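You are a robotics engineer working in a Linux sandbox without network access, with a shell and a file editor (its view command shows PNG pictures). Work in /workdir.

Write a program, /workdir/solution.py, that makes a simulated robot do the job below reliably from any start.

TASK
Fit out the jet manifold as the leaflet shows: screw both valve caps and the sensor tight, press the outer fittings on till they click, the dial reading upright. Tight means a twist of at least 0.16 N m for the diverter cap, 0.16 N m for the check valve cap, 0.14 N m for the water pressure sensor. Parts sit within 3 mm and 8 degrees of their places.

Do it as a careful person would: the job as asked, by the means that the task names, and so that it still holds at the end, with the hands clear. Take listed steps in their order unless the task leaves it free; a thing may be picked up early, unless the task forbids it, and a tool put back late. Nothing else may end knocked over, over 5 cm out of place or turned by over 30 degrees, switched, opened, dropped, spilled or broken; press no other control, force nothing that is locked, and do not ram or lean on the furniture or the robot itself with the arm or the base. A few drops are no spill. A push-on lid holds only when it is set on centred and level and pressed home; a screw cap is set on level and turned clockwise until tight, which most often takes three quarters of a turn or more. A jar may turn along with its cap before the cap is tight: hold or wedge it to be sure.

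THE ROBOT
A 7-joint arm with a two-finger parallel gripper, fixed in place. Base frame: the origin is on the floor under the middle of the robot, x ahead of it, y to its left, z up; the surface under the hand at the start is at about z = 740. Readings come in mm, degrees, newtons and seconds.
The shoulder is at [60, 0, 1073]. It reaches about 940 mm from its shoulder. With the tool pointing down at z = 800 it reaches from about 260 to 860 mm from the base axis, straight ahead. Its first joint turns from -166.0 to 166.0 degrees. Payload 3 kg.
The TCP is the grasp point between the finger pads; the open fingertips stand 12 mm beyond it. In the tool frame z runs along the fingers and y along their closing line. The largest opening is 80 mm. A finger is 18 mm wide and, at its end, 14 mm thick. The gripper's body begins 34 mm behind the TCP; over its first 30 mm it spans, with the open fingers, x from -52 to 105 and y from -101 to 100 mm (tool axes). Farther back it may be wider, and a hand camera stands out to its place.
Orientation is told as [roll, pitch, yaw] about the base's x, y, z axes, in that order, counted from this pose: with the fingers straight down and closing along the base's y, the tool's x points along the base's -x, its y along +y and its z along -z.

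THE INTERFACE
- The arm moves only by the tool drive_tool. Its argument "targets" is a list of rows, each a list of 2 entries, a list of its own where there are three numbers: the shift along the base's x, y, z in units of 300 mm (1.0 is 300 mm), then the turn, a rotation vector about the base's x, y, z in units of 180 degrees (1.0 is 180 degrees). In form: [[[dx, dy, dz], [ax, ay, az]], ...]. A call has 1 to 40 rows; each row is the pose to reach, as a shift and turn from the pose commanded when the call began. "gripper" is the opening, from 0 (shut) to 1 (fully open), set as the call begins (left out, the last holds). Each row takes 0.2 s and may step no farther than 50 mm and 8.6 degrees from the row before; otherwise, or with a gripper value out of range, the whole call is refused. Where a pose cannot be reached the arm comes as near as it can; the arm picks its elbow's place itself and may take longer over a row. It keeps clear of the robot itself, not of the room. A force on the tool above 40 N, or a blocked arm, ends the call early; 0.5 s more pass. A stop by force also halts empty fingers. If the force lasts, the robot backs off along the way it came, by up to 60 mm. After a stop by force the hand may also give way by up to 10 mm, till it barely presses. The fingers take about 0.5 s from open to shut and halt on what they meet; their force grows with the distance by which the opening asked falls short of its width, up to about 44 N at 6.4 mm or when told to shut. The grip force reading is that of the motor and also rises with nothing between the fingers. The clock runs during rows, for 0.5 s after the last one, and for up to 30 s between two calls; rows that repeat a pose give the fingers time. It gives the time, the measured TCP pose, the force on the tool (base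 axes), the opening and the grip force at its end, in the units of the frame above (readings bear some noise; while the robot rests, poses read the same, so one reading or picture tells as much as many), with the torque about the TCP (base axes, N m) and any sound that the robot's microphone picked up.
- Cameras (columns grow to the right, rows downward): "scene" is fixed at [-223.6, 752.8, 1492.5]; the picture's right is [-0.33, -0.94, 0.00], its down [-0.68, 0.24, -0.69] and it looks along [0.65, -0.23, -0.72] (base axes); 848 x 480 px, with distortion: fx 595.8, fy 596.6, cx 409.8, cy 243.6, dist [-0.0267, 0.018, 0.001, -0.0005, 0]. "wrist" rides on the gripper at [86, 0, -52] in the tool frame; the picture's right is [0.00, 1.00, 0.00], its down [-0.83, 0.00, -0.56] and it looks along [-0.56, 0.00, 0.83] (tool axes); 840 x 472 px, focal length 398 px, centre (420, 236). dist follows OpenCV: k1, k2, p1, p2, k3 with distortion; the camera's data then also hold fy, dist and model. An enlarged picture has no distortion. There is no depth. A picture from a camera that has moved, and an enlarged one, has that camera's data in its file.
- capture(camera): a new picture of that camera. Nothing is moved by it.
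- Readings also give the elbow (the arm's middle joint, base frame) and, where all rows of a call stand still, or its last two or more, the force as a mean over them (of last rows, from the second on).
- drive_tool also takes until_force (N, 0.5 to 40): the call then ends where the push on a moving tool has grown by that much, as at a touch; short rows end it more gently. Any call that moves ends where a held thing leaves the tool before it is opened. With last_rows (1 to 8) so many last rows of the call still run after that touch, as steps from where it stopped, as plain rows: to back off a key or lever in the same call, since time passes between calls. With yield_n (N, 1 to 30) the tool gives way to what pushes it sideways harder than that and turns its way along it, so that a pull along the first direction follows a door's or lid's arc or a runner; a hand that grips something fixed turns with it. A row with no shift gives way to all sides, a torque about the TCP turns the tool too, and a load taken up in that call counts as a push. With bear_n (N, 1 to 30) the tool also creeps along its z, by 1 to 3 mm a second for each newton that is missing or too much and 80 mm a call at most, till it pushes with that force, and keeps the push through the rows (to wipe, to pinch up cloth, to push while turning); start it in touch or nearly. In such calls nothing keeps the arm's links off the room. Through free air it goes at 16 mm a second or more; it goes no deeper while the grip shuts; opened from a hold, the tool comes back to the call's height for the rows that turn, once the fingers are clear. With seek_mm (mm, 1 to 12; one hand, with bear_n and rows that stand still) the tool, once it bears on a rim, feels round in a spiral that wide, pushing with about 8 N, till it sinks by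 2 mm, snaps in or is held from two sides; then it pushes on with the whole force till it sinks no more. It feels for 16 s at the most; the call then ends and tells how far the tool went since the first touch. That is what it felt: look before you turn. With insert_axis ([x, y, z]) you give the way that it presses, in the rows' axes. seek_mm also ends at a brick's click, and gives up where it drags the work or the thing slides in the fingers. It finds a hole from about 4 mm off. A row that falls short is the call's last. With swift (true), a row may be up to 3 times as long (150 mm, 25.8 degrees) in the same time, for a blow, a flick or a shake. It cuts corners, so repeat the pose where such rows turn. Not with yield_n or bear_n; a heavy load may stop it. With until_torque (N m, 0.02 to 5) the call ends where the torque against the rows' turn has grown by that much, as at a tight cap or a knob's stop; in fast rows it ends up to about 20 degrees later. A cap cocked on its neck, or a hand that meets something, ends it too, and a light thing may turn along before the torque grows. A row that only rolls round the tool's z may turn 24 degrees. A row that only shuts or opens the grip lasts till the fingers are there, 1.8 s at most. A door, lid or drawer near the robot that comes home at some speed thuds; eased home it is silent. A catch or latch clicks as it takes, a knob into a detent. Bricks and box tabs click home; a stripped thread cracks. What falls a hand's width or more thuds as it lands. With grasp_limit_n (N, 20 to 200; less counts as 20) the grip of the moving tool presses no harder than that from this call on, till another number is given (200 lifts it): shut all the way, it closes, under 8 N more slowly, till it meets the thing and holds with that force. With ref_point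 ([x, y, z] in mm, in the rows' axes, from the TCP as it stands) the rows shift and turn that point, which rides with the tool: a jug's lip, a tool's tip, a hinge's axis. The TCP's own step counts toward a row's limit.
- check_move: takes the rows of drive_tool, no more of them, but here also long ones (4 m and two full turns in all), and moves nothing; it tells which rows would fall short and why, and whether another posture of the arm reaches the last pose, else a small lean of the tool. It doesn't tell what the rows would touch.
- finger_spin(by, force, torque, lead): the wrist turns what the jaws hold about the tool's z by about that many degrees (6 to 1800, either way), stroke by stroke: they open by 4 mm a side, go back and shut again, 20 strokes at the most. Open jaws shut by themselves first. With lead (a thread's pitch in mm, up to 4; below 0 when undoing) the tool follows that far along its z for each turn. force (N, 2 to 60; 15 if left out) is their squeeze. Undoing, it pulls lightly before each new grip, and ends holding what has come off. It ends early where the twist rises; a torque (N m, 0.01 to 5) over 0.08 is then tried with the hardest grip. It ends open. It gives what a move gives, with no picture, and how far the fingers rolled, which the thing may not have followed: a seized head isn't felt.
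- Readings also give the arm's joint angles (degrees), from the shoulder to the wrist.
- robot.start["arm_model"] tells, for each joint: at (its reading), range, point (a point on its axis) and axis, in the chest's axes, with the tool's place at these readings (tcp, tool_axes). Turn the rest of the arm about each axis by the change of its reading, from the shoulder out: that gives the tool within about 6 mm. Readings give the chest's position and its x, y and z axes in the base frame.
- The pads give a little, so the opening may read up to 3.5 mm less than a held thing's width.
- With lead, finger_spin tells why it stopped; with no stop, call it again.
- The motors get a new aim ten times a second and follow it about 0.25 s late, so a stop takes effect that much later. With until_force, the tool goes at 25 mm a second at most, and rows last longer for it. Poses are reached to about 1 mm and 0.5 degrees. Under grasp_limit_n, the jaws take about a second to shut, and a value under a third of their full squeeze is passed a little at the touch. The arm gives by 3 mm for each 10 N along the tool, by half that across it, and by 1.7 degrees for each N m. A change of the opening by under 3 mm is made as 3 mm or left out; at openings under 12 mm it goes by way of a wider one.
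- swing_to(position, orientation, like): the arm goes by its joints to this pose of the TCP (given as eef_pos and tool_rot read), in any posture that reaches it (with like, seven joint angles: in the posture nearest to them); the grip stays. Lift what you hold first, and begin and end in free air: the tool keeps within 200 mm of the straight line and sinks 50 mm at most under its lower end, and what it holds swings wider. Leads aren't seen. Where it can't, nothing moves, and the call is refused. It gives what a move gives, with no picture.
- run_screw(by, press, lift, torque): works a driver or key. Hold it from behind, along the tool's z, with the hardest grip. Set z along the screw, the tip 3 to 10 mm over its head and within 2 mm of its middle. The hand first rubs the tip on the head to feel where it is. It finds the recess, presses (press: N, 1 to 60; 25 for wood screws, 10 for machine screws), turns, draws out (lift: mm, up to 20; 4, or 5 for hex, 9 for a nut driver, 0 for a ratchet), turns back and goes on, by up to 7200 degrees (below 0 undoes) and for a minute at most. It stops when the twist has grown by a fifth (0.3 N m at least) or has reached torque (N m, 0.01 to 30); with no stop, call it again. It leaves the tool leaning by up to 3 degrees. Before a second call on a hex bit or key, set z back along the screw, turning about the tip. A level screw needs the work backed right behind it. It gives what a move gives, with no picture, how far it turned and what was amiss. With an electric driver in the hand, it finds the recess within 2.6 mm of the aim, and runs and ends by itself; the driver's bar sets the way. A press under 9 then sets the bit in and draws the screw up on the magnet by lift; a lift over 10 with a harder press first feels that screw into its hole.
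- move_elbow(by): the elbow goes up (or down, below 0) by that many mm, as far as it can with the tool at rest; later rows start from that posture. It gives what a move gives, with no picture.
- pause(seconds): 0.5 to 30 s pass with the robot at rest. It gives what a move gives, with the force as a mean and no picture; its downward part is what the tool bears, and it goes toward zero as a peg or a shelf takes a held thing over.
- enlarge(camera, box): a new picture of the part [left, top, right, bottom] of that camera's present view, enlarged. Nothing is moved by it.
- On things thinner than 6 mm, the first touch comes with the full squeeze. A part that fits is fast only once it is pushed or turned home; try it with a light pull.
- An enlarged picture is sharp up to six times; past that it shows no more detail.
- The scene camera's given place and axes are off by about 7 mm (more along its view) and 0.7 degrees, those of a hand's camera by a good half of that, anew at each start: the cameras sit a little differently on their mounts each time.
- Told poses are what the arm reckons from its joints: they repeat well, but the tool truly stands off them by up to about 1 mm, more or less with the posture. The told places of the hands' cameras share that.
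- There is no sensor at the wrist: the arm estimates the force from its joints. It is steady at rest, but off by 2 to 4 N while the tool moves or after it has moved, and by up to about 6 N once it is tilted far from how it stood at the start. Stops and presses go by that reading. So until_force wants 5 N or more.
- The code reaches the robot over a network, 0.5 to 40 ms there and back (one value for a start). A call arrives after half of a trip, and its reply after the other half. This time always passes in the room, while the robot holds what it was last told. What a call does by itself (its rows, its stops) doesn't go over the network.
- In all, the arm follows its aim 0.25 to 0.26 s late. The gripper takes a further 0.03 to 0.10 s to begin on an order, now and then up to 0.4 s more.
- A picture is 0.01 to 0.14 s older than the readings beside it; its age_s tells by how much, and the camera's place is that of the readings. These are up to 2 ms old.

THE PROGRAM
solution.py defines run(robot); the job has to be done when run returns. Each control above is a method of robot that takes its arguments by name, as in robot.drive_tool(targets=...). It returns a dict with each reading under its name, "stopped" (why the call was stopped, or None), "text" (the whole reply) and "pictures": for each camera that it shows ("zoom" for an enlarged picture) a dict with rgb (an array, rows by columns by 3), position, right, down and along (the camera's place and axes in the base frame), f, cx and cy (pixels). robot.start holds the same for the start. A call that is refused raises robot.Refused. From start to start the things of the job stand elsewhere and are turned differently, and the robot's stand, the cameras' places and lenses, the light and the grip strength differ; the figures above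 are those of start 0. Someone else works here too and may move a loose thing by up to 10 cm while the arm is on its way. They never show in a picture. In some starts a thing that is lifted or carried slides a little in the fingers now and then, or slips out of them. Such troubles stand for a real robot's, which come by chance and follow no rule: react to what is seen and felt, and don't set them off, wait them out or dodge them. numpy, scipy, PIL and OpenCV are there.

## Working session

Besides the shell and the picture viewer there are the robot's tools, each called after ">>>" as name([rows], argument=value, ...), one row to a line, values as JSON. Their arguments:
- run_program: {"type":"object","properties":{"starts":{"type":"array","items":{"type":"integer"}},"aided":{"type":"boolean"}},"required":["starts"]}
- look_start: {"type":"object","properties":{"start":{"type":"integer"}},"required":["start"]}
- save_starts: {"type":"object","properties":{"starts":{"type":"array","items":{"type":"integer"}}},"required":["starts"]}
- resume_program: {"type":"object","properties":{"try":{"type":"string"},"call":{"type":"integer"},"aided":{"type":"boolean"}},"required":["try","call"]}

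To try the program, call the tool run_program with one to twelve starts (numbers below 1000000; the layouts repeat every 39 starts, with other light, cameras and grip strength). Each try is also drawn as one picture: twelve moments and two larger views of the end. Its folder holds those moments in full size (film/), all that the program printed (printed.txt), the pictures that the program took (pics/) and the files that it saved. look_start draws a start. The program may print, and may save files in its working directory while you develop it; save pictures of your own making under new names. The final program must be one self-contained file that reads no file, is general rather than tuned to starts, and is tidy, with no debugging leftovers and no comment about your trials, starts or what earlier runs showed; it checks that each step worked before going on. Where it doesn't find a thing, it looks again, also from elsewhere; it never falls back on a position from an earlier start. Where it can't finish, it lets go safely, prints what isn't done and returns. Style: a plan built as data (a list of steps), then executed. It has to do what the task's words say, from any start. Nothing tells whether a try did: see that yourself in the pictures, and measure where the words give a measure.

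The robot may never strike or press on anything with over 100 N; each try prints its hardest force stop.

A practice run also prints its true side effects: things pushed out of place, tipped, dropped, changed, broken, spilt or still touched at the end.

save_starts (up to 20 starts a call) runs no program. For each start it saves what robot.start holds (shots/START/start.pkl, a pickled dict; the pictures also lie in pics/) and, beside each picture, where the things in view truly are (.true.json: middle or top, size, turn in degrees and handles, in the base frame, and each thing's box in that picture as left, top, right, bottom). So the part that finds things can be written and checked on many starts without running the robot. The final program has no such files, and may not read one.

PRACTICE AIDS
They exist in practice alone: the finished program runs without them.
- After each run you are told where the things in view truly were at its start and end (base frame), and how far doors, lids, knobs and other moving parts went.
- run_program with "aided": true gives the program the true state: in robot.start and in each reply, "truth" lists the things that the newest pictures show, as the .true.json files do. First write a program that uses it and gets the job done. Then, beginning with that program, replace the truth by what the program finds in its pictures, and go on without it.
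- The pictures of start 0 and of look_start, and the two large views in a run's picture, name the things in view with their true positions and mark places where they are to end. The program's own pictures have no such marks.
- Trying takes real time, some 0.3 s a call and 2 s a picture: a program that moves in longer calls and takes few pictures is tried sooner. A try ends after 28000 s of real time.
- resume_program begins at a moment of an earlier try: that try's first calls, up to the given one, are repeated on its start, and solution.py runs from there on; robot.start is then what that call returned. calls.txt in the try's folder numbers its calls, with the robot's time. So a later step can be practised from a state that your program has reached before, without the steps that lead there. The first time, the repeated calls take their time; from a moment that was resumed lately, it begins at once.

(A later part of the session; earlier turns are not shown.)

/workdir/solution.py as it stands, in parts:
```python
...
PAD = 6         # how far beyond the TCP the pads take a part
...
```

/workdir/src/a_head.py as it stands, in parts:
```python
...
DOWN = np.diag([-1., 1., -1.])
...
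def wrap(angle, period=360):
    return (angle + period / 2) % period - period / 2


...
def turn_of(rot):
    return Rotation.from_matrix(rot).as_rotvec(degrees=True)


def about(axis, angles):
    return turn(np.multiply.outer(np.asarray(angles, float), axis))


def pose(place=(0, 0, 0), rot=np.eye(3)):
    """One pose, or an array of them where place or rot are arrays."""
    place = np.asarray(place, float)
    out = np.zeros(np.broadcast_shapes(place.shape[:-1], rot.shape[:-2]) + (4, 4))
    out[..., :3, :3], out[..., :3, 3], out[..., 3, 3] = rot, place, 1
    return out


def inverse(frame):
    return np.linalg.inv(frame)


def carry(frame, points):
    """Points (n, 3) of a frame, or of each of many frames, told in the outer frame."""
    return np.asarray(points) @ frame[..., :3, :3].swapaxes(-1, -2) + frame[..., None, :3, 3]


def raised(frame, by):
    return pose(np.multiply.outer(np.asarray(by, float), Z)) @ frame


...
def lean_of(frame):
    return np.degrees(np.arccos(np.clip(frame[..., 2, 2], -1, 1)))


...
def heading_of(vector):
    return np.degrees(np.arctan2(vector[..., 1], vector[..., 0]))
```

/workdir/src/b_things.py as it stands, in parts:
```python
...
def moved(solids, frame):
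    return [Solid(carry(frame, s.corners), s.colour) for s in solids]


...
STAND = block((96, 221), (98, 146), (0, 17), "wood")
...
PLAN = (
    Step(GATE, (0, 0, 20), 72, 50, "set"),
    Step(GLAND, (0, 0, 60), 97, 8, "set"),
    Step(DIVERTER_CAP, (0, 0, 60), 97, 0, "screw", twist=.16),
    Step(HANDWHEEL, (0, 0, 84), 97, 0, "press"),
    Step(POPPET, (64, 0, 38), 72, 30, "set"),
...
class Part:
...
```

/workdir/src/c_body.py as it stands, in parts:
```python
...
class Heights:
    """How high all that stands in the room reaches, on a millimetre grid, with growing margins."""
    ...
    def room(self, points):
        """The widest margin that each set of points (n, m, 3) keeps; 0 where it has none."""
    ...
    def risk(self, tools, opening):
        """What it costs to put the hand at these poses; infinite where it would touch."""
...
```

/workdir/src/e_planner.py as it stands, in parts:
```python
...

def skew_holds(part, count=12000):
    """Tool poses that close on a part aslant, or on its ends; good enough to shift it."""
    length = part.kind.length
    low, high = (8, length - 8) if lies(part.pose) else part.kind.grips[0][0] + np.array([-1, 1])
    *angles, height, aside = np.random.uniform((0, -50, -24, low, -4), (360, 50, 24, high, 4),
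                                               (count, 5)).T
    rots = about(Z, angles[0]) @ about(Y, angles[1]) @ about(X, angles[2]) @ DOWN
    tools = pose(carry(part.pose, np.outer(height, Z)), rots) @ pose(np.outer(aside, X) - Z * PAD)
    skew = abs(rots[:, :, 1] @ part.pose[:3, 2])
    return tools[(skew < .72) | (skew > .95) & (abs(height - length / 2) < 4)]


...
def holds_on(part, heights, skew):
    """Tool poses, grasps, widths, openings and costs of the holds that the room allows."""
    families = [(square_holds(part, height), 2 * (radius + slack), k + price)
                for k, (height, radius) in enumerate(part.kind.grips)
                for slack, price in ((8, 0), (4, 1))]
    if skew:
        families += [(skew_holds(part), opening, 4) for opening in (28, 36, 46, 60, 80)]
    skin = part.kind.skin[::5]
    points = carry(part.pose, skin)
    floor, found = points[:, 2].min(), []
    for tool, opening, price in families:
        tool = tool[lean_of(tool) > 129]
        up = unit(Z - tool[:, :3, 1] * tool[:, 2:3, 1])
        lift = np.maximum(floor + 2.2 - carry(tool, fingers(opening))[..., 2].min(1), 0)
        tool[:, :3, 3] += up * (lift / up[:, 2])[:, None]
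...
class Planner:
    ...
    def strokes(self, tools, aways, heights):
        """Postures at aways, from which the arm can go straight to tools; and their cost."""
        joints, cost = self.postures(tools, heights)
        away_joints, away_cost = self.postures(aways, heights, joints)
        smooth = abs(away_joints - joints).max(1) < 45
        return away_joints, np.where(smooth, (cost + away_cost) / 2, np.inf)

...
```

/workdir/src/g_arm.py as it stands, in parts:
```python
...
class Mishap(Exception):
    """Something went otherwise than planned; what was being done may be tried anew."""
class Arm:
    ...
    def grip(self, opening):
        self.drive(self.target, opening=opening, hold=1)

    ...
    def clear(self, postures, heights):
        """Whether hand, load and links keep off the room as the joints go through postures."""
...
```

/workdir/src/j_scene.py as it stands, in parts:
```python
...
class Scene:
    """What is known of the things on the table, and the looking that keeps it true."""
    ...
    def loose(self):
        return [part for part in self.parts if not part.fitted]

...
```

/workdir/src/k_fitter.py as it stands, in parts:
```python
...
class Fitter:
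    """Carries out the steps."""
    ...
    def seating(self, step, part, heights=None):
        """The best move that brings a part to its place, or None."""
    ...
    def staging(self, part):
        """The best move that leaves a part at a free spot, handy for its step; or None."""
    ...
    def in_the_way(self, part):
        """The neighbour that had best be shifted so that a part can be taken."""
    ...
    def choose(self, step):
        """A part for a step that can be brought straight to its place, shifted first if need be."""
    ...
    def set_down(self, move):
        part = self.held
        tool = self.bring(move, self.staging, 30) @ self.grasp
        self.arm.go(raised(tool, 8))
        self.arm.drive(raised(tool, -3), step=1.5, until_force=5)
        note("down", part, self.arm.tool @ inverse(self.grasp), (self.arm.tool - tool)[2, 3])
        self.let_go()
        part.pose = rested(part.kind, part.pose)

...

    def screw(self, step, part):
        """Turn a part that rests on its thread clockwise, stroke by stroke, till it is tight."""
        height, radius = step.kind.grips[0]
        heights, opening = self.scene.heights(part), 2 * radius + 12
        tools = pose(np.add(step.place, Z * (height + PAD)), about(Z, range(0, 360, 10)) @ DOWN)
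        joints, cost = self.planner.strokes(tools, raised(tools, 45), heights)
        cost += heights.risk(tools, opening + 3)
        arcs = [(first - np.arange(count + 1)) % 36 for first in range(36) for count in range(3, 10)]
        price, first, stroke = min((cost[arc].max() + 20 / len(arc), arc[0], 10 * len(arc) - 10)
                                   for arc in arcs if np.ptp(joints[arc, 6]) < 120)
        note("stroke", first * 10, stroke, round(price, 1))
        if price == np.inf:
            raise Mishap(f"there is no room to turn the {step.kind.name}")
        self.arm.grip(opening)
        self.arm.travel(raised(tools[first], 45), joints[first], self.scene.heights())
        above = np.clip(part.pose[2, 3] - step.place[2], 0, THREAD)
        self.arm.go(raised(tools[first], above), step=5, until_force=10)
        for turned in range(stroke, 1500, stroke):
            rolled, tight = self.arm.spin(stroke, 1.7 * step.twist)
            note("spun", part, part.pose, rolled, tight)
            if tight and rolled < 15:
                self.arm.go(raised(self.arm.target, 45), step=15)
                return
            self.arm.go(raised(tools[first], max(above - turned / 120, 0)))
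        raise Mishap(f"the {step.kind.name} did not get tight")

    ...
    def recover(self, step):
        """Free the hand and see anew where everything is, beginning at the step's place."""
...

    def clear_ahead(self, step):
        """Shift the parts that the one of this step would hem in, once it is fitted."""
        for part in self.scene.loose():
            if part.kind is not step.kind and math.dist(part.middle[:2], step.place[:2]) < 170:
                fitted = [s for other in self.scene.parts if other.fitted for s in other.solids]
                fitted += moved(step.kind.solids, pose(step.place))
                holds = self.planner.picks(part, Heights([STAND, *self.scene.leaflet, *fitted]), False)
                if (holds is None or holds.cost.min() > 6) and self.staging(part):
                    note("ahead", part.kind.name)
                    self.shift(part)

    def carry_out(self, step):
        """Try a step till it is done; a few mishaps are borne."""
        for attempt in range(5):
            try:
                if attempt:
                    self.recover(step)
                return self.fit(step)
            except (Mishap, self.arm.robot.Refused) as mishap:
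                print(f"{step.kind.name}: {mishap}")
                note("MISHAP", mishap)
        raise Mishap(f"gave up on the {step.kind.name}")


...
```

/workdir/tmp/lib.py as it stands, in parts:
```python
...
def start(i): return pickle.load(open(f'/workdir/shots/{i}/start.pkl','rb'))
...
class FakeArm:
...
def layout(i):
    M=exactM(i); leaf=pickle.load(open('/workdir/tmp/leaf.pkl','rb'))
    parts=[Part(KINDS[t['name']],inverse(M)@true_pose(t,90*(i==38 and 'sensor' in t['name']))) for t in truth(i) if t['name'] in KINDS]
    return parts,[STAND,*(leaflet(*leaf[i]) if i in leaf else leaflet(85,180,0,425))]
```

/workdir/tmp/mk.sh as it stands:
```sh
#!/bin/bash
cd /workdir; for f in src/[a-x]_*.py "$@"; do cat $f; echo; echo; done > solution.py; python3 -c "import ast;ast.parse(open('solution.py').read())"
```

```bash
cd /workdir; python3 - <<'E'
p='/workdir/src/k_fitter.py'; s=open(p).read()
a=s.index('    def clear_ahead('); b=s.index('    def carry_out(')
s=s[:a]+'''    def hemmed_in(self, part):
        """Whether a part will be hard to take once those before it are fitted."""
        last = max(k for k, step in enumerate(PLAN) if step.kind is part.kind)
        fitted = [s for step in PLAN[:last] for s in moved(step.kind.solids, pose(step.place))]
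        holds = self.holds(part, Heights([STAND, *self.scene.leaflet, *fitted]))
        return last > 0 and (holds is None or holds.cost.min() > 6)

    def clear_ahead(self):
        for part in self.scene.loose():
            for _ in range(3):
                if not self.hemmed_in(part):
                    break
                note("ahead", part.kind.name)
                self.shift(part if self.staging(part) else self.in_the_way(part))

'''+s[b:]
s=s.replace('''                    self.recover(step)
                return''','''                    self.recover(step)
                if step is PLAN[0] and attempt < 3:
                    self.clear_ahead()
                return''')
a=s.index('    def screw('); b=s.index('        self.arm.grip(opening)')
s=s[:a]+'''    def stroke(self, step, part, opening):
        """The pose that a stroke best starts from, the posture above it, and how far it turns."""
        heights = self.scene.heights(part)
        tools = pose(np.add(step.place, Z * (step.kind.grips[0][0] + PAD)),
                     about(Z, range(0, 360, 10)) @ DOWN)
        joints, cost = self.planner.strokes(tools, raised(tools, 45), heights)
        cost += heights.risk(tools, opening + 3)
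        arcs = [(first - np.arange(count)) % 36 for first in range(36) for count in range(4, 11)]
        price, first, count = min((cost[arc].max() + 20 / len(arc), arc[0], len(arc))
                                  for arc in arcs if np.ptp(joints[arc, 6]) < 120)
        note("stroke", first * 10, 10 * count - 10, round(price, 1))
        if price == np.inf:
            raise Mishap(f"there is no room to turn the {step.kind.name}")
        return tools[first], joints[first], 10 * (count - 1)

    def screw(self, step, part):
        """Turn a part that rests on its thread clockwise, stroke by stroke, till it is tight."""
        opening = 2 * step.kind.grips[0][1] + 12
        tool, joints, stroke = self.stroke(step, part, opening)
'''+s[b:]
s=s.replace('raised(tools[first], 45), joints[first]','raised(tool, 45), joints').replace('raised(tools[first], ','raised(tool, ')
open(p,'w').write(s)
E
cat > dev/log.py <<'E'
import pickle, time, re, traceback
LOG=open('log.txt','w'); EVENTS=[]; TAP=None; FIT=None
class Tap:
    def __init__(s,robot): s.r=robot; s.start=robot.start; s.Refused=robot.Refused; s.truth=robot.start.get('truth',[]); s.time=0; s.n=0; s.pics=0; s.last=None
    def __getattr__(s,name):
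        def call(**k):
            try: o=getattr(s.r,name)(**k)
            except s.Refused as e: say('  ! refused',name,e,np.round(FIT.arm.joints),np.round(k.get('like',0))); raise
            s.n+=1; s.time=o.get('time',s.time); s.pics+=name=='capture'
            if o.get('truth'): s.truth=o['truth']
            if 'seek_mm' in k: say('  seek',re.sub(r'\s+',' ',' '.join(l for l in o['text'].split('\n') if not re.match(r'(time|eef|tool_rot|wrist_f|ft_|grip_|joint|elbow|chest|truth|mean)',l)))[:300])
            if o.get('heard') and o['heard']!='snap' or (o.get('stopped') and 'until_force' not in k and name!='finger_spin'): say('  !',name,o.get('heard'),o.get('stopped'))
            return o
        return call
def say(*a): print(f'{TAP.n} {TAP.time:.0f}s p{TAP.pics}',*a,file=LOG,flush=True)
def f1(v): return '('+' '.join(f'{x:.1f}' for x in v)+')'
def things():
    T=TAP.truth; T=T.get('things',[]) if isinstance(T,dict) else T
    return [t for t in T if 'centre' in t]
def true(part,frame):
    arm=FIT.arm; c=carry(frame,[Z*part.kind.length/2])[0]; L=[(carry(inverse(arm.frame),[t['centre']])[0],t) for t in things() if t['name']==part.kind.name]
    if not L: return ''
    p,t=min(L,key=lambda x:np.linalg.norm(x[0]-c)); R=arm.tool[:3,:3]
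    out=f"err{f1((p-c)@R)} tilt {t['tilt']}/{lean_of(frame):.0f}"
    if part.kind.folds and t['tilt']<20: out+=f" spin {wrap(t['yaw']-heading_of((arm.frame@frame)[:3,0]),360/part.kind.folds):.0f}"
    if np.linalg.norm(p-c)>3: out+=' OFF'
    return out
def note(what,*a):
    arm=FIT.arm
    if what=='stock': return say(what,len(a[0]),*[p.kind.name[-6:]+f1(p.middle)+true(p,p.pose) for p in a[0] if 'OFF' in true(p,p.pose)])
    if a and isinstance(a[0],Part):
        part,frame=a[:2]; R=arm.tool[:3,:3]; d=(Part(part.kind,frame).middle-part.middle)@R; w=turn_of(frame[:3,:3]@part.pose[:3,:3].T)@R
        if what in ('look','reach','hover','inspect'):
            EVENTS.append(dict(what=what,n=TAP.n,pic=TAP.pics,kind=part.kind.name,before=part.pose,after=frame,tool=arm.tool,width=arm.width,frame=arm.frame,mount=FIT.scene.eyes.mount,seat=FIT.scene.eyes.seat,table=FIT.scene.eyes.table,truth=[t for t in things() if t['name']==part.kind.name],others=[(p.kind.name,p.pose) for p in FIT.scene.parts if p is not part]))
            pickle.dump(EVENTS,open('events.pkl','wb'))
        return say(what,part.kind.name[-6:],f'at{f1(Part(part.kind,frame).middle)} h{180-lean_of(arm.tool):.0f}',f'moved{f1(d)}{f1(w)}'*(what in ('look','hover','spin')),true(part,frame),*[f'{x:.2f}' for x in a[2:]])
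    say(what,*[round(x,3) if isinstance(x,float) else x for x in a])
real_run=run; real_init=Fitter.__init__
def init(s,robot):
    global FIT; FIT=s; real_init(s,robot)
Fitter.__init__=init
def run(robot):
    global TAP; TAP=Tap(robot); t=time.process_time()
    try: real_run(TAP)
    except Exception: print(traceback.format_exc()[-500:]); say(traceback.format_exc())
    print('fitted',sum(p.fitted for p in FIT.scene.parts),'cpu',round(time.process_time()-t))
E
cat > tmp/dry.py <<'E'
exec(open('/workdir/tmp/lib.py').read())
out=[]
def note(what,*a):
    if what=='stroke' and a[2]>6: out.append(f'stroke{a}')
class Dry(Fitter):
    def __init__(s,i):
        s.arm=FakeArm(i); s.arm.tool=pose((0,0,900)); s.planner=Planner(s.arm); s.scene=Scene(s.arm,None); s.held=None
        s.scene.parts,room=layout(i); s.scene.leaflet=room[1:]
    def shift(s,part):
        m=s.staging(part)
        if m is None: raise Mishap('staging none')
        out.append(f'[{part.kind.name[-6:]} {lean_of(part.pose):.0f}>{lean_of(m.goal):.0f} c{m.cost:.0f}]'); part.pose=m.goal
for i in map(int,sys.argv[1:]):
    t=time.time(); f=Dry(i); out.clear()
    try:
        f.clear_ahead(); out.append('|')
        for step in PLAN:
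            part=f.choose(step); m=f.seating(step,part)
            if m.cost>8: out.append(f'{part.kind.name[-6:]}:{m.cost:.0f}/h{180-lean_of(m.goal@m.grasp):.0f}')
            part.pose=pose(step.place)
            if step.how=='screw': f.stroke(step,part,2*step.kind.grips[0][1]+12)
            part.fitted=True
    except Mishap as e: out.append('FAIL '+str(e))
    print(i,f'{time.time()-t:.0f}s',*out,flush=True)
E
(python3 tmp/dry.py $(seq 0 2 38) > tmp/dryA.txt 2>&1 &) ; timeout 560 python3 tmp/dry.py $(seq 1 2 37) > tmp/dryB.txt 2>&1; sleep 5; sort -n tmp/dryA.txt tmp/dryB.txt | cut -c1-260
```

```text
0 35s [topper 90>90 c12] | [e barb 96>96 c5]
1 44s [e barb 96>96 c13] | spring:9/h24 e barb:8/h66 e barb:9/h51 [topper 90>90 c4] [e barb 96>96 c10] [sensor 90>90 c5]
2 34s [e barb 96>96 c12] | [e barb 96>96 c5] [sensor 90>90 c4]
3 46s [poppet 0>0 c12] [topper 90>90 c9] | [e barb 96>96 c6] [e barb 96>96 c5] [sensor 90>90 c6]
4 35s [e barb 96>96 c10] | [topper 90>90 c8] [e barb 96>96 c6]
5 37s [topper 90>90 c11] [sensor 90>90 c7] | [e barb 96>96 c5] [e barb 96>96 c6]
6 40s [sensor 90>90 c9] | [e barb 96>96 c5] [topper 90>90 c4] [e barb 96>96 c5]
7 36s | [e barb 96>96 c6] [e barb 96>96 c8] [topper 90>90 c4] [e barb 96>96 c9] [sensor 90>90 c7]
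8 15s | e barb:8/h66 [sensor 90>90 c4]
9 30s | [e barb 96>96 c6] [topper 85>90 c10] [e barb 96>96 c6] [sensor 90>90 c8]
10 39s | [e barb 96>96 c6] [e barb 96>96 c11] [e barb 96>96 c10] [sensor 90>90 c5]
11 28s | [e barb 96>96 c6] [topper 90>90 c7] [e barb 96>96 c7]
12 13s FAIL staging none
13 43s [e barb 96>96 c15] | [ gland 0>0 c9] [e barb 96>96 c5] e barb:9/h45 [e barb 96>96 c6] [e barb 96>96 c5]
14 28s | [e barb 96>96 c6] [e barb 96>96 c9] [sensor 90>90 c5]
15 39s [e barb 96>96 c12] [in cap 0>0 c5] [ve cap 0>0 c0] [ve cap 0>0 c0] [sensor 90>90 c12] | [e barb 96>96 c6] e barb:10/h45 topper:9/h66 FAIL found no way to take the hose barb
16 34s [sensor 90>90 c11] | e barb:9/h66 [e barb 96>96 c6] [topper 90>90 c5] [e barb 96>96 c6]
17 30s [e barb 96>96 c16] [e barb 96>96 c19] | spring:8/h12 [e barb 96>96 c10] [sensor 90>90 c9]
18 30s [e barb 96>96 c10] | [spring 0>0 c7] [e barb 96>96 c5] [topper 90>90 c8] e barb:8/h60
19 27s [e barb 96>96 c16] [e barb 96>96 c11] [topper 90>90 c12] | [ gauge 0>0 c1]
20 37s [topper 90>90 c7] [sensor 89>90 c11] | [e barb 96>96 c6] [e barb 96>96 c7] [in cap 0>0 c6]
21 31s [e barb 96>96 c20] [e barb 96>96 c13] | e barb:8/h60 [e barb 96>96 c9] [sensor 90>90 c5]
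22 20s | e barb:9/h63 [topper 90>90 c5] [e barb 96>96 c9] sensor:9/h66
23 27s [e barb 96>96 c11] | [e barb 96>96 c5] e barb:11/h51 e barb:8/h63 [sensor 90>90 c6]
24 29s [dwheel 0>0 c11] [topper 90>90 c13] | [e barb 96>96 c6] [sensor 90>90 c7]
25 35s [e barb 91>96 c17] [e barb 96>96 c22] [topper 90>90 c17] | [e barb 96>96 c6]
26 18s [dwheel 0>0 c7] | [sensor 90>90 c6]
27 26s [e barb 96>96 c10] | [topper 90>90 c5]
28 54s [e barb 96>96 c13] [ gauge 90>55 c11] | [e barb 96>96 c8] [e barb 96>96 c10] [sensor 90>90 c5]
29 21s | [e barb 96>96 c5] [e barb 96>96 c7]
30 41s [e barb 96>96 c12] | [e barb 96>96 c5] [topper 90>90 c4] e barb:8/h66 [sensor 90>90 c6]
31 32s | [e barb 96>96 c5] [e barb 96>96 c6] [sensor 90>90 c8]
32 44s [e barb 96>96 c13] | [e barb 96>96 c5] e barb:9/h45 [e barb 96>96 c5] [sensor 90>90 c7]
```

```bash
cd /workdir; python3 - <<'E'
p='/workdir/src/e_planner.py'; s=open(p).read()
s=s.replace('''def skew_holds(part, count=12000):''','''def skew_holds(part, seed, count=12000):''')
s=s.replace('''    *angles, height, aside = np.random.uniform((0, -50, -24, low, -4), (360, 50, 24, high, 4),
                                               (count, 5)).T
''','''    *angles, height, aside = np.random.default_rng(seed).uniform(
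        (0, -50, -24, low, -4), (360, 50, 24, high, 4), (count, 5)).T
''')
s=s.replace("(skew_holds(part), opening, 4)","(skew_holds(part, opening), opening, 4)")
open(p,'w').write(s)
E
sleep 60; sort -n tmp/dryA.txt tmp/dryB.txt | tail -6 | cut -c1-260; python3 tmp/dry.py 12; tmp/mk.sh dev/log.py
```

```text
29 21s | [e barb 96>96 c5] [e barb 96>96 c7]
30 41s [e barb 96>96 c12] | [e barb 96>96 c5] [topper 90>90 c4] e barb:8/h66 [sensor 90>90 c6]
31 32s | [e barb 96>96 c5] [e barb 96>96 c6] [sensor 90>90 c8]
32 44s [e barb 96>96 c13] | [e barb 96>96 c5] e barb:9/h45 [e barb 96>96 c5] [sensor 90>90 c7]
34 26s [e barb 96>96 c17] | [e barb 96>96 c8] [sensor 90>90 c4]
36 38s [sensor 90>90 c10] | [e barb 96>96 c5] [topper 90>90 c4] [e barb 96>96 c6]
12 52s [spring 0>0 c5] [e barb 96>96 c14] | [e barb 96>96 c5] e barb:11/h51 [e barb 96>96 c6] [e barb 96>96 c11]
```

```bash
cd /workdir; tail -3 tmp/dryA.txt tmp/dryB.txt | cut -c1-200; pgrep -af dry.py; timeout 300 python3 tmp/dry.py 33 35 37 38 2>&1 | cut -c1-260
```

```text
33 43s [e barb 96>96 c14] [e barb 96>96 c11] | [e barb 96>96 c6] e barb:9/h45 e barb:9/h45 [e barb 96>96 c5] sensor:8/h66
35 38s [r gate 0>0 c2] [spring 0>0 c4] [e barb 97>96 c20] [topper 90>90 c15] | [e barb 96>96 c5] [e barb 96>96 c10] [ gauge 0>0 c2] sensor:9/h63
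37 24s [spring 0>0 c7] | [e barb 96>96 c5] [sensor 90>90 c7]
38 31s [e barb 96>96 c18] [sensor 90>90 c12] | [e barb 96>96 c5] e barb:9/h45tail: option used in invalid context -- 3
```

>>> run_program(starts=[14,22,0,1,2,3,5,28], aided=true)

```text
start 14: the program ran to its end; ended at 1325 s after 749 calls; force stops 0; side effects: none; picture: runs/021_start14/film.png
truly, at the start (base frame, mm): diverter gate middle [471.0, 168.0, 778.0], turned -117.0 degrees; stem gland middle [783.0, 220.0, 751.0], turned 114.0 degrees; check valve poppet middle [596.0, 163.0, 763.0], turned -31.0 degrees; coil spring middle [856.0, 240.0, 759.0], turned 119.0 degrees; diverter cap middle [644.0, -164.0, 748.0], turned -54.0 degrees; valve handwheel middle [618.0, 76.0, 752.0], turned -70.0 degrees; check valve cap middle [842.0, 84.0, 755.0], turned 14.0 degrees; hose barb middle [559.0, -124.0, 751.0], turned 12.0 degrees; hose barb middle [551.0, 275.0, 751.0], turned 166.0 degrees; hose barb middle [829.0, -139.0, 751.0], turned 157.0 degrees; blanking stopper middle [451.0, -86.0, 752.0], turned 171.0 degrees; pressure gauge middle [543.0, -39.0, 760.0], turned 136.0 degrees; water pressure sensor middle [748.0, -174.0, 755.0], turned 141.0 degrees; drain cap middle [462.0, -146.0, 750.0], turned 56.0 degrees
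truly, at the end (base frame, mm): stem gland middle [715.0, 136.0, 811.0], turned 86.0 degrees; diverter cap middle [715.0, 136.0, 808.0], turned -21.0 degrees; valve handwheel middle [715.0, 137.0, 836.0], turned -91.0 degrees; check valve cap middle [715.0, 72.0, 815.0], turned 136.0 degrees; hose barb middle [715.0, 28.0, 824.0], turned -151.0 degrees; hose barb middle [715.0, -74.0, 824.0], turned 150.0 degrees; hose barb middle [715.0, -6.0, 824.0], turned -150.0 degrees; blanking stopper middle [715.0, -40.0, 816.0], turned 151.0 degrees; pressure gauge middle [767.0, 11.0, 806.0], turned -89.0 degrees; water pressure sensor middle [665.0, -23.0, 811.0], turned -158.0 degrees; drain cap middle [665.0, -74.0, 796.0], turned -49.0 degrees; gauge stand middle [837.0, -22.0, 748.0], turned -90.0 degrees; small capacitor middle [595.0, -297.0, 772.0], turned -90.0 degrees; capacitor boot middle [585.0, -360.0, 751.0], turned -90.0 degrees; manifold leaflet middle [984.0, 0.0, 873.0], turned -90.0 degrees; stud spacer middle [739.0, -489.0, 745.0], turned -90.0 degrees
truly, parts that move: bench grinder switch turns from -7 (shut) to 7 (open) degrees: -7 at the start, -7 to -7 on the way, -7 at the end; bench grinder wheels turns from 0 (shut) to 180 (open) degrees: 0 at the start, 0 to 0 on the way, 0 at the end
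stem gland: the stem gland is not where it was
check valve cap: found no way to take the check valve cap
check valve cap: found no way to take the check valve cap
check valve cap: found no way to take the check valve cap
blanking stopper: the blanking stopper is not seen to be home
fitted 14 cpu 126

start 22: the program ran to its end; ended at 1233 s after 776 calls; force stops 1, the hardest at 44 N; side effects: none; picture: runs/021_start22/film.png
truly, at the start (base frame, mm): diverter gate middle [779.0, 105.0, 778.0], turned -58.0 degrees; stem gland middle [435.0, 228.0, 751.0], turned 149.0 degrees; check valve poppet middle [674.0, 240.0, 763.0], turned 30.0 degrees; coil spring middle [627.0, 223.0, 759.0], turned 15.0 degrees; diverter cap middle [618.0, -130.0, 748.0], turned -96.0 degrees; valve handwheel middle [745.0, 272.0, 752.0], turned 148.0 degrees; check valve cap middle [525.0, 11.0, 755.0], turned 123.0 degrees; hose barb middle [784.0, -141.0, 751.0], turned 11.0 degrees; hose barb middle [689.0, -167.0, 751.0], turned 8.0 degrees; hose barb middle [450.0, 113.0, 751.0], turned 57.0 degrees; blanking stopper middle [550.0, -61.0, 752.0], turned 108.0 degrees; pressure gauge middle [743.0, 205.0, 760.0], turned 3.0 degrees; water pressure sensor middle [767.0, -223.0, 755.0], turned -154.0 degrees; drain cap middle [420.0, -56.0, 750.0], turned 149.0 degrees; bench grinder switch middle [673.0, 630.0, 928.0], turned to -7.0 degrees (shut -7.0, open 7.0); bench grinder wheels middle [748.0, 630.0, 1025.0], turned to 0.0 degrees (shut 0.0, open 180.0)
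truly, at the end (base frame, mm): hose barb middle [665.0, -74.0, 824.0], turned 151.0 degrees; blanking stopper middle [665.0, -40.0, 816.0], turned 150.0 degrees; water pressure sensor middle [479.0, -168.0, 755.0], turned -134.0 degrees; drain cap middle [420.0, -56.0, 750.0], turned 149.0 degrees; small capacitor middle [545.0, -297.0, 772.0], turned -90.0 degrees; gauge stand middle [787.0, -22.0, 748.0], turned -90.0 degrees; stud spacer middle [742.0, -489.0, 745.0], turned -90.0 degrees; stud spacer middle [795.0, -489.0, 745.0], turned -90.0 degrees
truly, parts that move: bench grinder switch turns from -7 (shut) to 7 (open) degrees: -7 at the start, -7 to -7 on the way, -7 at the end; bench grinder wheels turns from 0 (shut) to 180 (open) degrees: 0 at the start, 0 to 0 on the way, 0 at the end
stem gland: the stem gland is not seen to be home
stem gland: the stem gland is not seen to be home
stem gland: the stem gland is not seen to be home
hose barb: the hose barb is not seen to be home
water pressure sensor: the arm fell short
water pressure sensor: the water pressure sensor is not where it was
water pressure sensor: the water pressure sensor is not where it was
water pressure sensor: the water pressure sensor is not where it was
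water pressure sensor: the water pressure sensor is not where it was
gave up on the water pressure sensor; not done: water pressure sensor, drain cap
fitted 12 cpu 127

start 0: the program ran to its end; ended at 852 s after 497 calls; force stops 0; side effects: none; picture: runs/021_start0/film.png
truly, at the start (base frame, mm): diverter gate middle [402.0, 418.0, 778.0], turned -41.0 degrees; stem gland middle [275.0, 752.0, 751.0], turned -131.0 degrees; check valve poppet middle [103.0, 568.0, 763.0], turned 103.0 degrees; coil spring middle [358.0, 812.0, 759.0], turned 131.0 degrees; diverter cap middle [417.0, 308.0, 748.0], turned -163.0 degrees; valve handwheel middle [174.0, 715.0, 752.0], turned -72.0 degrees; check valve cap middle [240.0, 583.0, 755.0], turned -135.0 degrees; hose barb middle [337.0, 457.0, 751.0], turned 104.0 degrees; hose barb middle [211.0, 453.0, 751.0], turned 14.0 degrees; hose barb middle [592.0, 548.0, 751.0], turned 38.0 degrees; blanking stopper middle [502.0, 492.0, 752.0], turned 143.0 degrees; pressure gauge middle [662.0, 592.0, 760.0], turned 123.0 degrees; water pressure sensor middle [297.0, 643.0, 763.0], turned 59.0 degrees; drain cap middle [515.0, 361.0, 750.0], turned -69.0 degrees; small capacitor middle [560.0, 282.0, 772.0], turned -45.0 degrees; capacitor boot middle [597.0, 230.0, 751.0], turned -45.0 degrees
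truly, at the end (base frame, mm): stem gland middle [338.0, 673.0, 811.0], turned 67.0 degrees; diverter cap middle [339.0, 673.0, 808.0], turned 153.0 degrees; valve handwheel middle [338.0, 673.0, 836.0], turned 135.0 degrees; check valve cap middle [384.0, 627.0, 815.0], turned -87.0 degrees; hose barb middle [337.0, 457.0, 751.0], turned 104.0 degrees; hose barb middle [211.0, 453.0, 751.0], turned 14.0 degrees; hose barb middle [415.0, 596.0, 824.0], turned -95.0 degrees; blanking stopper middle [292.0, 342.0, 752.0], turned 46.0 degrees; pressure gauge middle [662.0, 592.0, 760.0], turned 123.0 degrees; water pressure sensor middle [297.0, 643.0, 763.0], turned 59.0 degrees; drain cap middle [515.0, 361.0, 750.0], turned -69.0 degrees; gauge stand middle [537.0, 647.0, 748.0], turned -45.0 degrees; manifold leaflet middle [559.0, 847.0, 873.0], turned -45.0 degrees; small capacitor middle [560.0, 282.0, 772.0], turned -45.0 degrees; capacitor boot middle [597.0, 230.0, 751.0], turned -45.0 degrees
diverter gate: the diverter gate is not where it was
hose barb: the hose barb is not seen to be home
hose barb: the hose barb is not seen to be home
hose barb: the hose barb is not seen to be home
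hose barb: the hose barb is not seen to be home
hose barb: the hose barb is not seen to be home
gave up on the hose barb; not done: hose barb, hose barb, blanking stopper, hose barb, pressure gauge, water pressure sensor, drain cap
fitted 7 cpu 102

start 1: the program ran to its end; ended at 1335 s after 743 calls; force stops 0; side effects: none; picture: runs/021_start1/film.png
truly, at the start (base frame, mm): diverter gate middle [619.0, 343.0, 778.0], turned -37.0 degrees; stem gland middle [563.0, 160.0, 751.0], turned -141.0 degrees; check valve poppet middle [509.0, 241.0, 763.0], turned 62.0 degrees; coil spring middle [787.0, 407.0, 759.0], turned 58.0 degrees; diverter cap middle [423.0, 37.0, 748.0], turned 48.0 degrees; valve handwheel middle [759.0, 342.0, 752.0], turned -74.0 degrees; check valve cap middle [774.0, 264.0, 755.0], turned -28.0 degrees; hose barb middle [615.0, -70.0, 751.0], turned 82.0 degrees; hose barb middle [642.0, -14.0, 751.0], turned -103.0 degrees; hose barb middle [544.0, 374.0, 751.0], turned 42.0 degrees; blanking stopper middle [509.0, 82.0, 752.0], turned -77.0 degrees; pressure gauge middle [773.0, -43.0, 760.0], turned -54.0 degrees; water pressure sensor middle [685.0, -120.0, 755.0], turned 39.0 degrees; drain cap middle [562.0, 26.0, 750.0], turned -114.0 degrees; small capacitor middle [545.0, -197.0, 772.0], turned -90.0 degrees; capacitor boot middle [535.0, -260.0, 751.0], turned -90.0 degrees
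truly, at the end (base frame, mm): stem gland middle [665.0, 236.0, 811.0], turned -93.0 degrees; diverter cap middle [665.0, 236.0, 808.0], turned 168.0 degrees; valve handwheel middle [666.0, 236.0, 836.0], turned -135.0 degrees; check valve cap middle [665.0, 172.0, 815.0], turned 94.0 degrees; hose barb middle [665.0, 26.0, 824.0], turned 148.0 degrees; hose barb middle [665.0, 128.0, 824.0], turned -91.0 degrees; hose barb middle [665.0, 94.0, 824.0], turned -150.0 degrees; blanking stopper middle [665.0, 60.0, 816.0], turned 151.0 degrees; pressure gauge middle [717.0, 111.0, 806.0], turned -91.0 degrees; water pressure sensor middle [615.0, 77.0, 811.0], turned -120.0 degrees; drain cap middle [615.0, 26.0, 796.0], turned -83.0 degrees; gauge stand middle [787.0, 78.0, 748.0], turned -90.0 degrees; manifold leaflet middle [944.0, 152.0, 873.0], turned -91.0 degrees
truly, parts that move: bench grinder switch turns from -7 (shut) to 7 (open) degrees: -7 at the start, -7 to -7 on the way, -7 at the end
stem gland: the stem gland is not where it was
check valve poppet: the arm fell short
water pressure sensor: the water pressure sensor is not where it was
water pressure sensor: the water pressure sensor is not where it was
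fitted 14 cpu 123

start 2: the program ran to its end; ended at 1310 s after 724 calls; force stops 0; side effects: none; picture: runs/021_start2/film.png
truly, at the start (base frame, mm): diverter gate middle [375.0, 672.0, 778.0], turned -152.0 degrees; stem gland middle [230.0, 529.0, 751.0], turned -79.0 degrees; check valve poppet middle [281.0, 401.0, 763.0], turned 24.0 degrees; coil spring middle [441.0, 434.0, 759.0], turned -168.0 degrees; diverter cap middle [451.0, 196.0, 748.0], turned -45.0 degrees; valve handwheel middle [504.0, 363.0, 752.0], turned -91.0 degrees; check valve cap middle [169.0, 398.0, 755.0], turned -44.0 degrees; hose barb middle [382.0, 480.0, 751.0], turned -108.0 degrees; hose barb middle [466.0, 693.0, 751.0], turned 87.0 degrees; hose barb middle [553.0, 257.0, 751.0], turned -69.0 degrees; blanking stopper middle [437.0, 340.0, 752.0], turned 42.0 degrees; pressure gauge middle [580.0, 574.0, 760.0], turned 27.0 degrees; water pressure sensor middle [672.0, 340.0, 755.0], turned -52.0 degrees; drain cap middle [611.0, 369.0, 750.0], turned 160.0 degrees
truly, at the end (base frame, mm): diverter cap middle [445.0, 566.0, 808.0], turned 77.0 degrees; check valve cap middle [490.0, 521.0, 815.0], turned 168.0 degrees; hose barb middle [545.0, 466.0, 824.0], turned -104.0 degrees; hose barb middle [593.0, 418.0, 824.0], turned -161.0 degrees; hose barb middle [521.0, 490.0, 824.0], turned -97.0 degrees; blanking stopper middle [569.0, 442.0, 816.0], turned -164.0 degrees; pressure gauge middle [570.0, 515.0, 806.0], turned -46.0 degrees; water pressure sensor middle [522.0, 419.0, 811.0], turned -101.0 degrees; drain cap middle [558.0, 383.0, 796.0], turned 130.0 degrees; gauge stand middle [647.0, 536.0, 748.0], turned -42.0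 degrees; small capacitor middle [666.0, 175.0, 772.0], turned -45.0 degrees; manifold leaflet middle [671.0, 716.0, 873.0], turned -43.0 degrees
diverter gate: the fingers missed the hose barb
valve handwheel: the valve handwheel is not where it was
pressure gauge: the pressure gauge is not where it was
pressure gauge: the pressure gauge is not where it was
fitted 14 cpu 122

start 3: the program ran to its end; ended at 471 s after 326 calls; force stops 0; side effects: none; picture: runs/021_start3/film.png
truly, at the start (base frame, mm): diverter gate middle [281.0, 751.0, 778.0], turned -35.0 degrees; stem gland middle [416.0, 746.0, 751.0], turned -39.0 degrees; check valve poppet middle [303.0, 836.0, 763.0], turned -48.0 degrees; coil spring middle [128.0, 696.0, 759.0], turned 66.0 degrees; diverter cap middle [525.0, 471.0, 748.0], turned -154.0 degrees; valve handwheel middle [314.0, 549.0, 752.0], turned -101.0 degrees; check valve cap middle [195.0, 680.0, 755.0], turned 119.0 degrees; hose barb middle [84.0, 546.0, 751.0], turned 144.0 degrees; hose barb middle [270.0, 430.0, 751.0], turned -108.0 degrees; hose barb middle [383.0, 402.0, 751.0], turned -92.0 degrees; blanking stopper middle [617.0, 408.0, 752.0], turned -42.0 degrees; pressure gauge middle [233.0, 604.0, 760.0], turned -62.0 degrees; water pressure sensor middle [528.0, 342.0, 755.0], turned 121.0 degrees; drain cap middle [565.0, 538.0, 750.0], turned 96.0 degrees
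truly, at the end (base frame, mm): diverter gate middle [338.0, 673.0, 798.0], turned -46.0 degrees; stem gland middle [338.0, 673.0, 811.0], turned 24.0 degrees; check valve poppet middle [412.0, 257.0, 763.0], turned -50.0 degrees; coil spring middle [128.0, 696.0, 759.0], turned 66.0 degrees; diverter cap middle [525.0, 471.0, 748.0], turned -154.0 degrees; valve handwheel middle [314.0, 549.0, 752.0], turned -101.0 degrees; check valve cap middle [195.0, 680.0, 755.0], turned 119.0 degrees; hose barb middle [84.0, 546.0, 751.0], turned 144.0 degrees; hose barb middle [270.0, 430.0, 751.0], turned -108.0 degrees; hose barb middle [383.0, 402.0, 751.0], turned -92.0 degrees; blanking stopper middle [148.0, 452.0, 752.0], turned 179.0 degrees; pressure gauge middle [233.0, 604.0, 760.0], turned -62.0 degrees; water pressure sensor middle [528.0, 342.0, 755.0], turned 121.0 degrees; drain cap middle [565.0, 538.0, 750.0], turned 96.0 degrees; gauge stand middle [537.0, 647.0, 748.0], turned -45.0 degrees; manifold leaflet middle [584.0, 821.0, 873.0], turned -45.0 degrees
diverter gate: stopped in row 3: the held thing left the tool; the commanded pose is now the measured one
stem gland: stopped in row 2: the held thing left the tool; the commanded pose is now the measured one
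stem gland: the stem gland is not seen to be home
stem gland: the stem gland is not seen to be home
stem gland: the stem gland is not seen to be home
stem gland: the stem gland is not seen to be home
gave up on the stem gland; not done: stem gland, diverter cap, valve handwheel, check valve poppet, coil spring, check valve cap, hose barb, hose barb, blanking stopper, hose barb, pressure gauge, water pressure sensor, drain cap
fitted 1 cpu 96

start 5: the program ran to its end; ended at 1631 s after 966 calls; force stops 0; side effects: none; picture: runs/021_start5/film.png
truly, at the start (base frame, mm): diverter gate middle [486.0, 102.0, 778.0], turned 33.0 degrees; stem gland middle [689.0, 182.0, 751.0], turned 118.0 degrees; check valve poppet middle [620.0, 14.0, 763.0], turned 96.0 degrees; coil spring middle [624.0, 127.0, 759.0], turned -35.0 degrees; diverter cap middle [431.0, -158.0, 748.0], turned 19.0 degrees; valve handwheel middle [839.0, 77.0, 752.0], turned -35.0 degrees; check valve cap middle [616.0, -210.0, 755.0], turned -105.0 degrees; hose barb middle [613.0, 76.0, 751.0], turned 76.0 degrees; hose barb middle [526.0, -113.0, 751.0], turned 105.0 degrees; hose barb middle [492.0, -34.0, 751.0], turned -173.0 degrees; blanking stopper middle [675.0, -216.0, 752.0], turned 177.0 degrees; pressure gauge middle [798.0, -313.0, 760.0], turned 173.0 degrees; water pressure sensor middle [769.0, -8.0, 763.0], turned 165.0 degrees; drain cap middle [546.0, -239.0, 750.0], turned -172.0 degrees
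truly, at the end (base frame, mm): stem gland middle [715.0, 36.0, 811.0], turned 162.0 degrees; diverter cap middle [715.0, 36.0, 808.0], turned 142.0 degrees; valve handwheel middle [715.0, 36.0, 836.0], turned -45.0 degrees; check valve cap middle [715.0, -28.0, 815.0], turned 92.0 degrees; hose barb middle [715.0, -174.0, 824.0], turned 144.0 degrees; hose barb middle [715.0, -106.0, 824.0], turned -146.0 degrees; hose barb middle [715.0, -72.0, 824.0], turned -150.0 degrees; blanking stopper middle [715.0, -140.0, 816.0], turned 150.0 degrees; pressure gauge middle [767.0, -89.0, 806.0], turned -89.0 degrees; water pressure sensor middle [665.0, -123.0, 811.0], turned -120.0 degrees; drain cap middle [665.0, -174.0, 796.0], turned 143.0 degrees; gauge stand middle [837.0, -122.0, 748.0], turned -90.0 degrees; small capacitor middle [595.0, -397.0, 772.0], turned -90.0 degrees; manifold leaflet middle [994.0, -65.0, 873.0], turned -90.0 degrees
truly, parts that move: bench grinder switch turns from -7 (shut) to 7 (open) degrees: -7 at the start, -7 to -7 on the way, -7 at the end
stem gland: the stem gland is not seen to be home
stem gland: the stem gland is not seen to be home
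stem gland: the stem gland is not seen to be home
stem gland: the stem gland is not seen to be home
hose barb: the hose barb is not seen to be home
pressure gauge: the pressure gauge is not where it was
fitted 14 cpu 194

start 28: the program ran to its end; ended at 1577 s after 911 calls; force stops 2, the hardest at 40 N; side effects: none; picture: runs/021_start28/film.png
truly, at the start (base frame, mm): diverter gate middle [302.0, 328.0, 778.0], turned 67.0 degrees; stem gland middle [523.0, 666.0, 751.0], turned 123.0 degrees; check valve poppet middle [441.0, 349.0, 763.0], turned -69.0 degrees; coil spring middle [446.0, 634.0, 759.0], turned 14.0 degrees; diverter cap middle [732.0, 271.0, 748.0], turned 142.0 degrees; valve handwheel middle [406.0, 455.0, 752.0], turned 61.0 degrees; check valve cap middle [499.0, 313.0, 755.0], turned 25.0 degrees; hose barb middle [629.0, 317.0, 751.0], turned 174.0 degrees; hose barb middle [304.0, 530.0, 751.0], turned 107.0 degrees; hose barb middle [374.0, 602.0, 751.0], turned -128.0 degrees; blanking stopper middle [233.0, 399.0, 752.0], turned -42.0 degrees; pressure gauge middle [599.0, 563.0, 761.0], turned 40.0 degrees; water pressure sensor middle [565.0, 603.0, 755.0], turned 69.0 degrees; drain cap middle [474.0, 157.0, 750.0], turned -131.0 degrees
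truly, at the end (base frame, mm): stem gland middle [480.0, 532.0, 811.0], turned -117.0 degrees; diverter cap middle [480.0, 531.0, 808.0], turned 175.0 degrees; valve handwheel middle [481.0, 532.0, 836.0], turned -45.0 degrees; check valve cap middle [525.0, 486.0, 815.0], turned 103.0 degrees; hose barb middle [580.0, 431.0, 824.0], turned -109.0 degrees; hose barb middle [629.0, 383.0, 824.0], turned -165.0 degrees; hose barb middle [556.0, 455.0, 824.0], turned -108.0 degrees; blanking stopper middle [604.0, 407.0, 816.0], turned -164.0 degrees; pressure gauge middle [605.0, 480.0, 806.0], turned -43.0 degrees; water pressure sensor middle [557.0, 383.0, 811.0], turned -90.0 degrees; drain cap middle [593.0, 347.0, 796.0], turned -176.0 degrees; gauge stand middle [678.0, 506.0, 748.0], turned -45.0 degrees; small capacitor middle [701.0, 140.0, 772.0], turned -45.0 degrees; manifold leaflet middle [730.0, 675.0, 873.0], turned -45.0 degrees
truly, parts that move: bench grinder wheels turns from 0 (shut) to 180 (open) degrees: 0 at the start, 0 to 0 on the way, 0 at the end
coil spring: the coil spring is not seen to be home
check valve cap: the check valve cap is not where it was
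blanking stopper: the force on the tool passed its limit at 40 N (the readings are from after the stop); the commanded pose is now the measured one
blanking stopper: the force on the tool passed its limit at 40 N (the readings are from after the stop); the commanded pose is now the measured one
water pressure sensor: the water pressure sensor is not where it was
water pressure sensor: the water pressure sensor is not where it was
fitted 14 cpu 206
```

```bash
cd /workdir
for s in 14 22 0 1 2 3 5 28; do echo "== $s"; grep -E "spot|calib|leaflet|missing" runs/021_start$s/log.txt | cut -d' ' -f4- | tr '\n' ';'; echo; grep -B1 -E "MISHAP" runs/021_start$s/log.txt | grep -v '^--' | grep -v "MISHAP.*\(not seen\|not where\)" | cut -c1-150 | awk '!s[$4 $5]++'; done
```

```text
== 14
spot 0.41;calibrate 0.426 0.449;leaflet [134. 174.  -0.] 0.68805766;
87 134s p21 reach  gland at(-84.2 67.0 7.0) h6  err(-41.5 76.7 -4.4) tilt 0/0 OFF 0.20 -0.80
269 462s p50 look ve cap at(52.6 126.0 15.0) h18 moved(-1.1 0.8 -0.3)(0.0 0.0 0.0) err(1.0 -0.3 0.2) tilt 0/0 0.49 0.24
269 462s p50 MISHAP found no way to take the check valve cap
530 922s p96 inspect topper at(175.8 -0.0 79.8) h6  err(0.2 -0.5 2.7) tilt 0/0 spin 1 2.73 0.54 0.22
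== 22
spot 0.411;calibrate 0.458 0.594;leaflet [ 69. 183.  -0.] 0.64652663;
79 126s p19 inspect  gland at(-0.1 -0.0 69.6) h6  err(0.5 0.1 2.5) tilt 0/0 2.64 0.56 0.51
433 779s p76 inspect e barb at(141.9 0.0 84.7) h6  err(0.5 -0.9 2.9) tilt 0/0 spin 0 OFF 3.04 0.53 0.42
600 997s p106   ! refused swing_to it found no way there; nothing moved [ -4.  56. -12.  40. -18.  97. -34.] [-102.   62.   87.  145.  -25.    5.  -52
601 999s p106 MISHAP the arm fell short
661 1079s p118 look sensor at(306.8 -183.7 15.0) h30 moved(-4.2 -0.3 2.5)(0.2 0.3 0.3) err(0.5 0.4 -0.5) tilt 90/90 0.52 0.08
699 1131s p128 reach sensor at(305.5 -185.4 14.9) h30  err(2.3 0.0 -1.6) tilt 90/90 0.48 -0.10
== 0
spot 0.337;calibrate 0.424 0.617;leaflet [ 35. 184.  -0.] 0.60774505;
67 116s p18 look r gate at(258.1 -111.9 21.7) h0 moved(-39.4 9.3 -0.0)(0.0 0.0 0.0) err(75.2 -45.7 0.6) tilt 0/0 spin 14 OFF 0.16 -0.88
363 696s p60 inspect e barb at(108.0 -0.0 84.7) h6  err(-0.3 0.9 3.1) tilt 0/0 spin 10 OFF 3.10 0.50 0.42
== 1
spot 0.335;calibrate 0.435 0.523;leaflet [ 82. 184.  -1.] 0.64455223;
85 136s p20 look  gland at(80.3 -65.6 6.9) h0 moved(-37.1 -5.4 0.2)(0.0 0.0 0.0) err(102.7 39.5 -0.4) tilt 0/0 OFF 0.24 -0.67
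239 448s p43 touch poppet at(62.9 1.8 52.9) h1  err(0.6 1.0 -1.3) tilt 3/1 37.64 43.00 2.10
242 452s p43 MISHAP the arm fell short
584 1010s p95 reach sensor at(331.9 -195.3 13.9) h25  err(0.6 0.6 -1.5) tilt 90/89 0.60 -0.10
== 2
spot 0.339;calibrate 0.448 0.688;leaflet [ 58. 171.   1.] 0.6123343;
42 75s p13 shut e barb at(-76.0 102.6 12.0) h3  err(-4.2 2.8 1.0) tilt 95/98 OFF 29.70 24.00
42 75s p13 MISHAP the fingers missed the hose barb
178 357s p35 look dwheel at(215.1 -64.8 15.3) h6 moved(-37.0 -29.0 3.8)(0.0 0.0 0.0) err(116.2 -5.1 -12.1) tilt 0/0 spin -1 OFF 0.34 -0.72
524 930s p86 look  gauge at(89.8 102.5 32.0) h0 moved(1.8 -0.6 -0.0)(0.0 0.0 0.0) err(-1.7 -1.7 3.1) tilt 0/0 spin 1 OFF 0.56 0.06
== 3
spot 0.344;calibrate 0.403 0.451;leaflet [ 69. 183.  -0.] 0.6756751;
87 141s p20   ! drive_tool None stopped in row 3: the held thing left the tool; the commanded pose is now the measured one
87 141s p20 MISHAP stopped in row 3: the held thing left the tool; the commanded pose is now the measured one
201 311s p46 inspect  gland at(-0.1 -0.0 69.6) h6  err(1.3 -0.2 2.6) tilt 0/0 2.70 0.54 0.50
== 5
spot 0.281;calibrate 0.407 0.643;leaflet [100. 184.  -0.] 0.67885745;missing 1;missing 1;missing 1;missing 1;
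129 190s p27 inspect  gland at(-0.0 0.0 69.6) h6  err(0.6 0.4 2.6) tilt 0/0 2.68 0.61 0.51
704 1168s p140 inspect e barb at(142.0 -0.0 84.3) h6  err(0.4 0.5 2.7) tilt 0/0 spin 4 2.72 0.54 0.42
819 1332s p161 look  gauge at(347.8 83.8 29.0) h6 moved(-1.2 -0.3 -0.1)(0.0 0.0 0.0) err(0.8 0.7 0.1) tilt 0/0 spin 1 0.59 0.07
== 28
spot 0.378;calibrate 0.449 0.561;leaflet [ 76. 184.  -0.] 0.6682588;missing 1;missing 1;
279 498s p45 inspect spring at(64.0 -0.0 65.6) h6  err(1.3 0.2 2.5) tilt 0/0 2.58 0.48 0.25
339 583s p63 look ve cap at(202.7 -112.2 15.0) h0 moved(-42.2 -17.2 0.0)(0.0 0.0 0.0) err(-10.4 -12.4 0.0) tilt 0/0 OFF 0.23 0.07
513 913s p88   ! swing_to None the force on the tool passed its limit at 40 N (the readings are from after the stop); the commanded pose is now the me
513 913s p88 MISHAP the force on the tool passed its limit at 40 N (the readings are from after the stop); the commanded pose is now the measured one
753 1262s p135 look sensor at(11.2 -213.7 15.0) h30 moved(-1.5 3.2 0.9)(0.0 0.3 0.1) err(-1.4 -0.3 0.8) tilt 90/90 0.50 0.10
791 1311s p145 reach sensor at(7.5 -217.1 14.6) h29  err(2.8 -0.1 -1.9) tilt 90/90 OFF 0.62 -0.07
```

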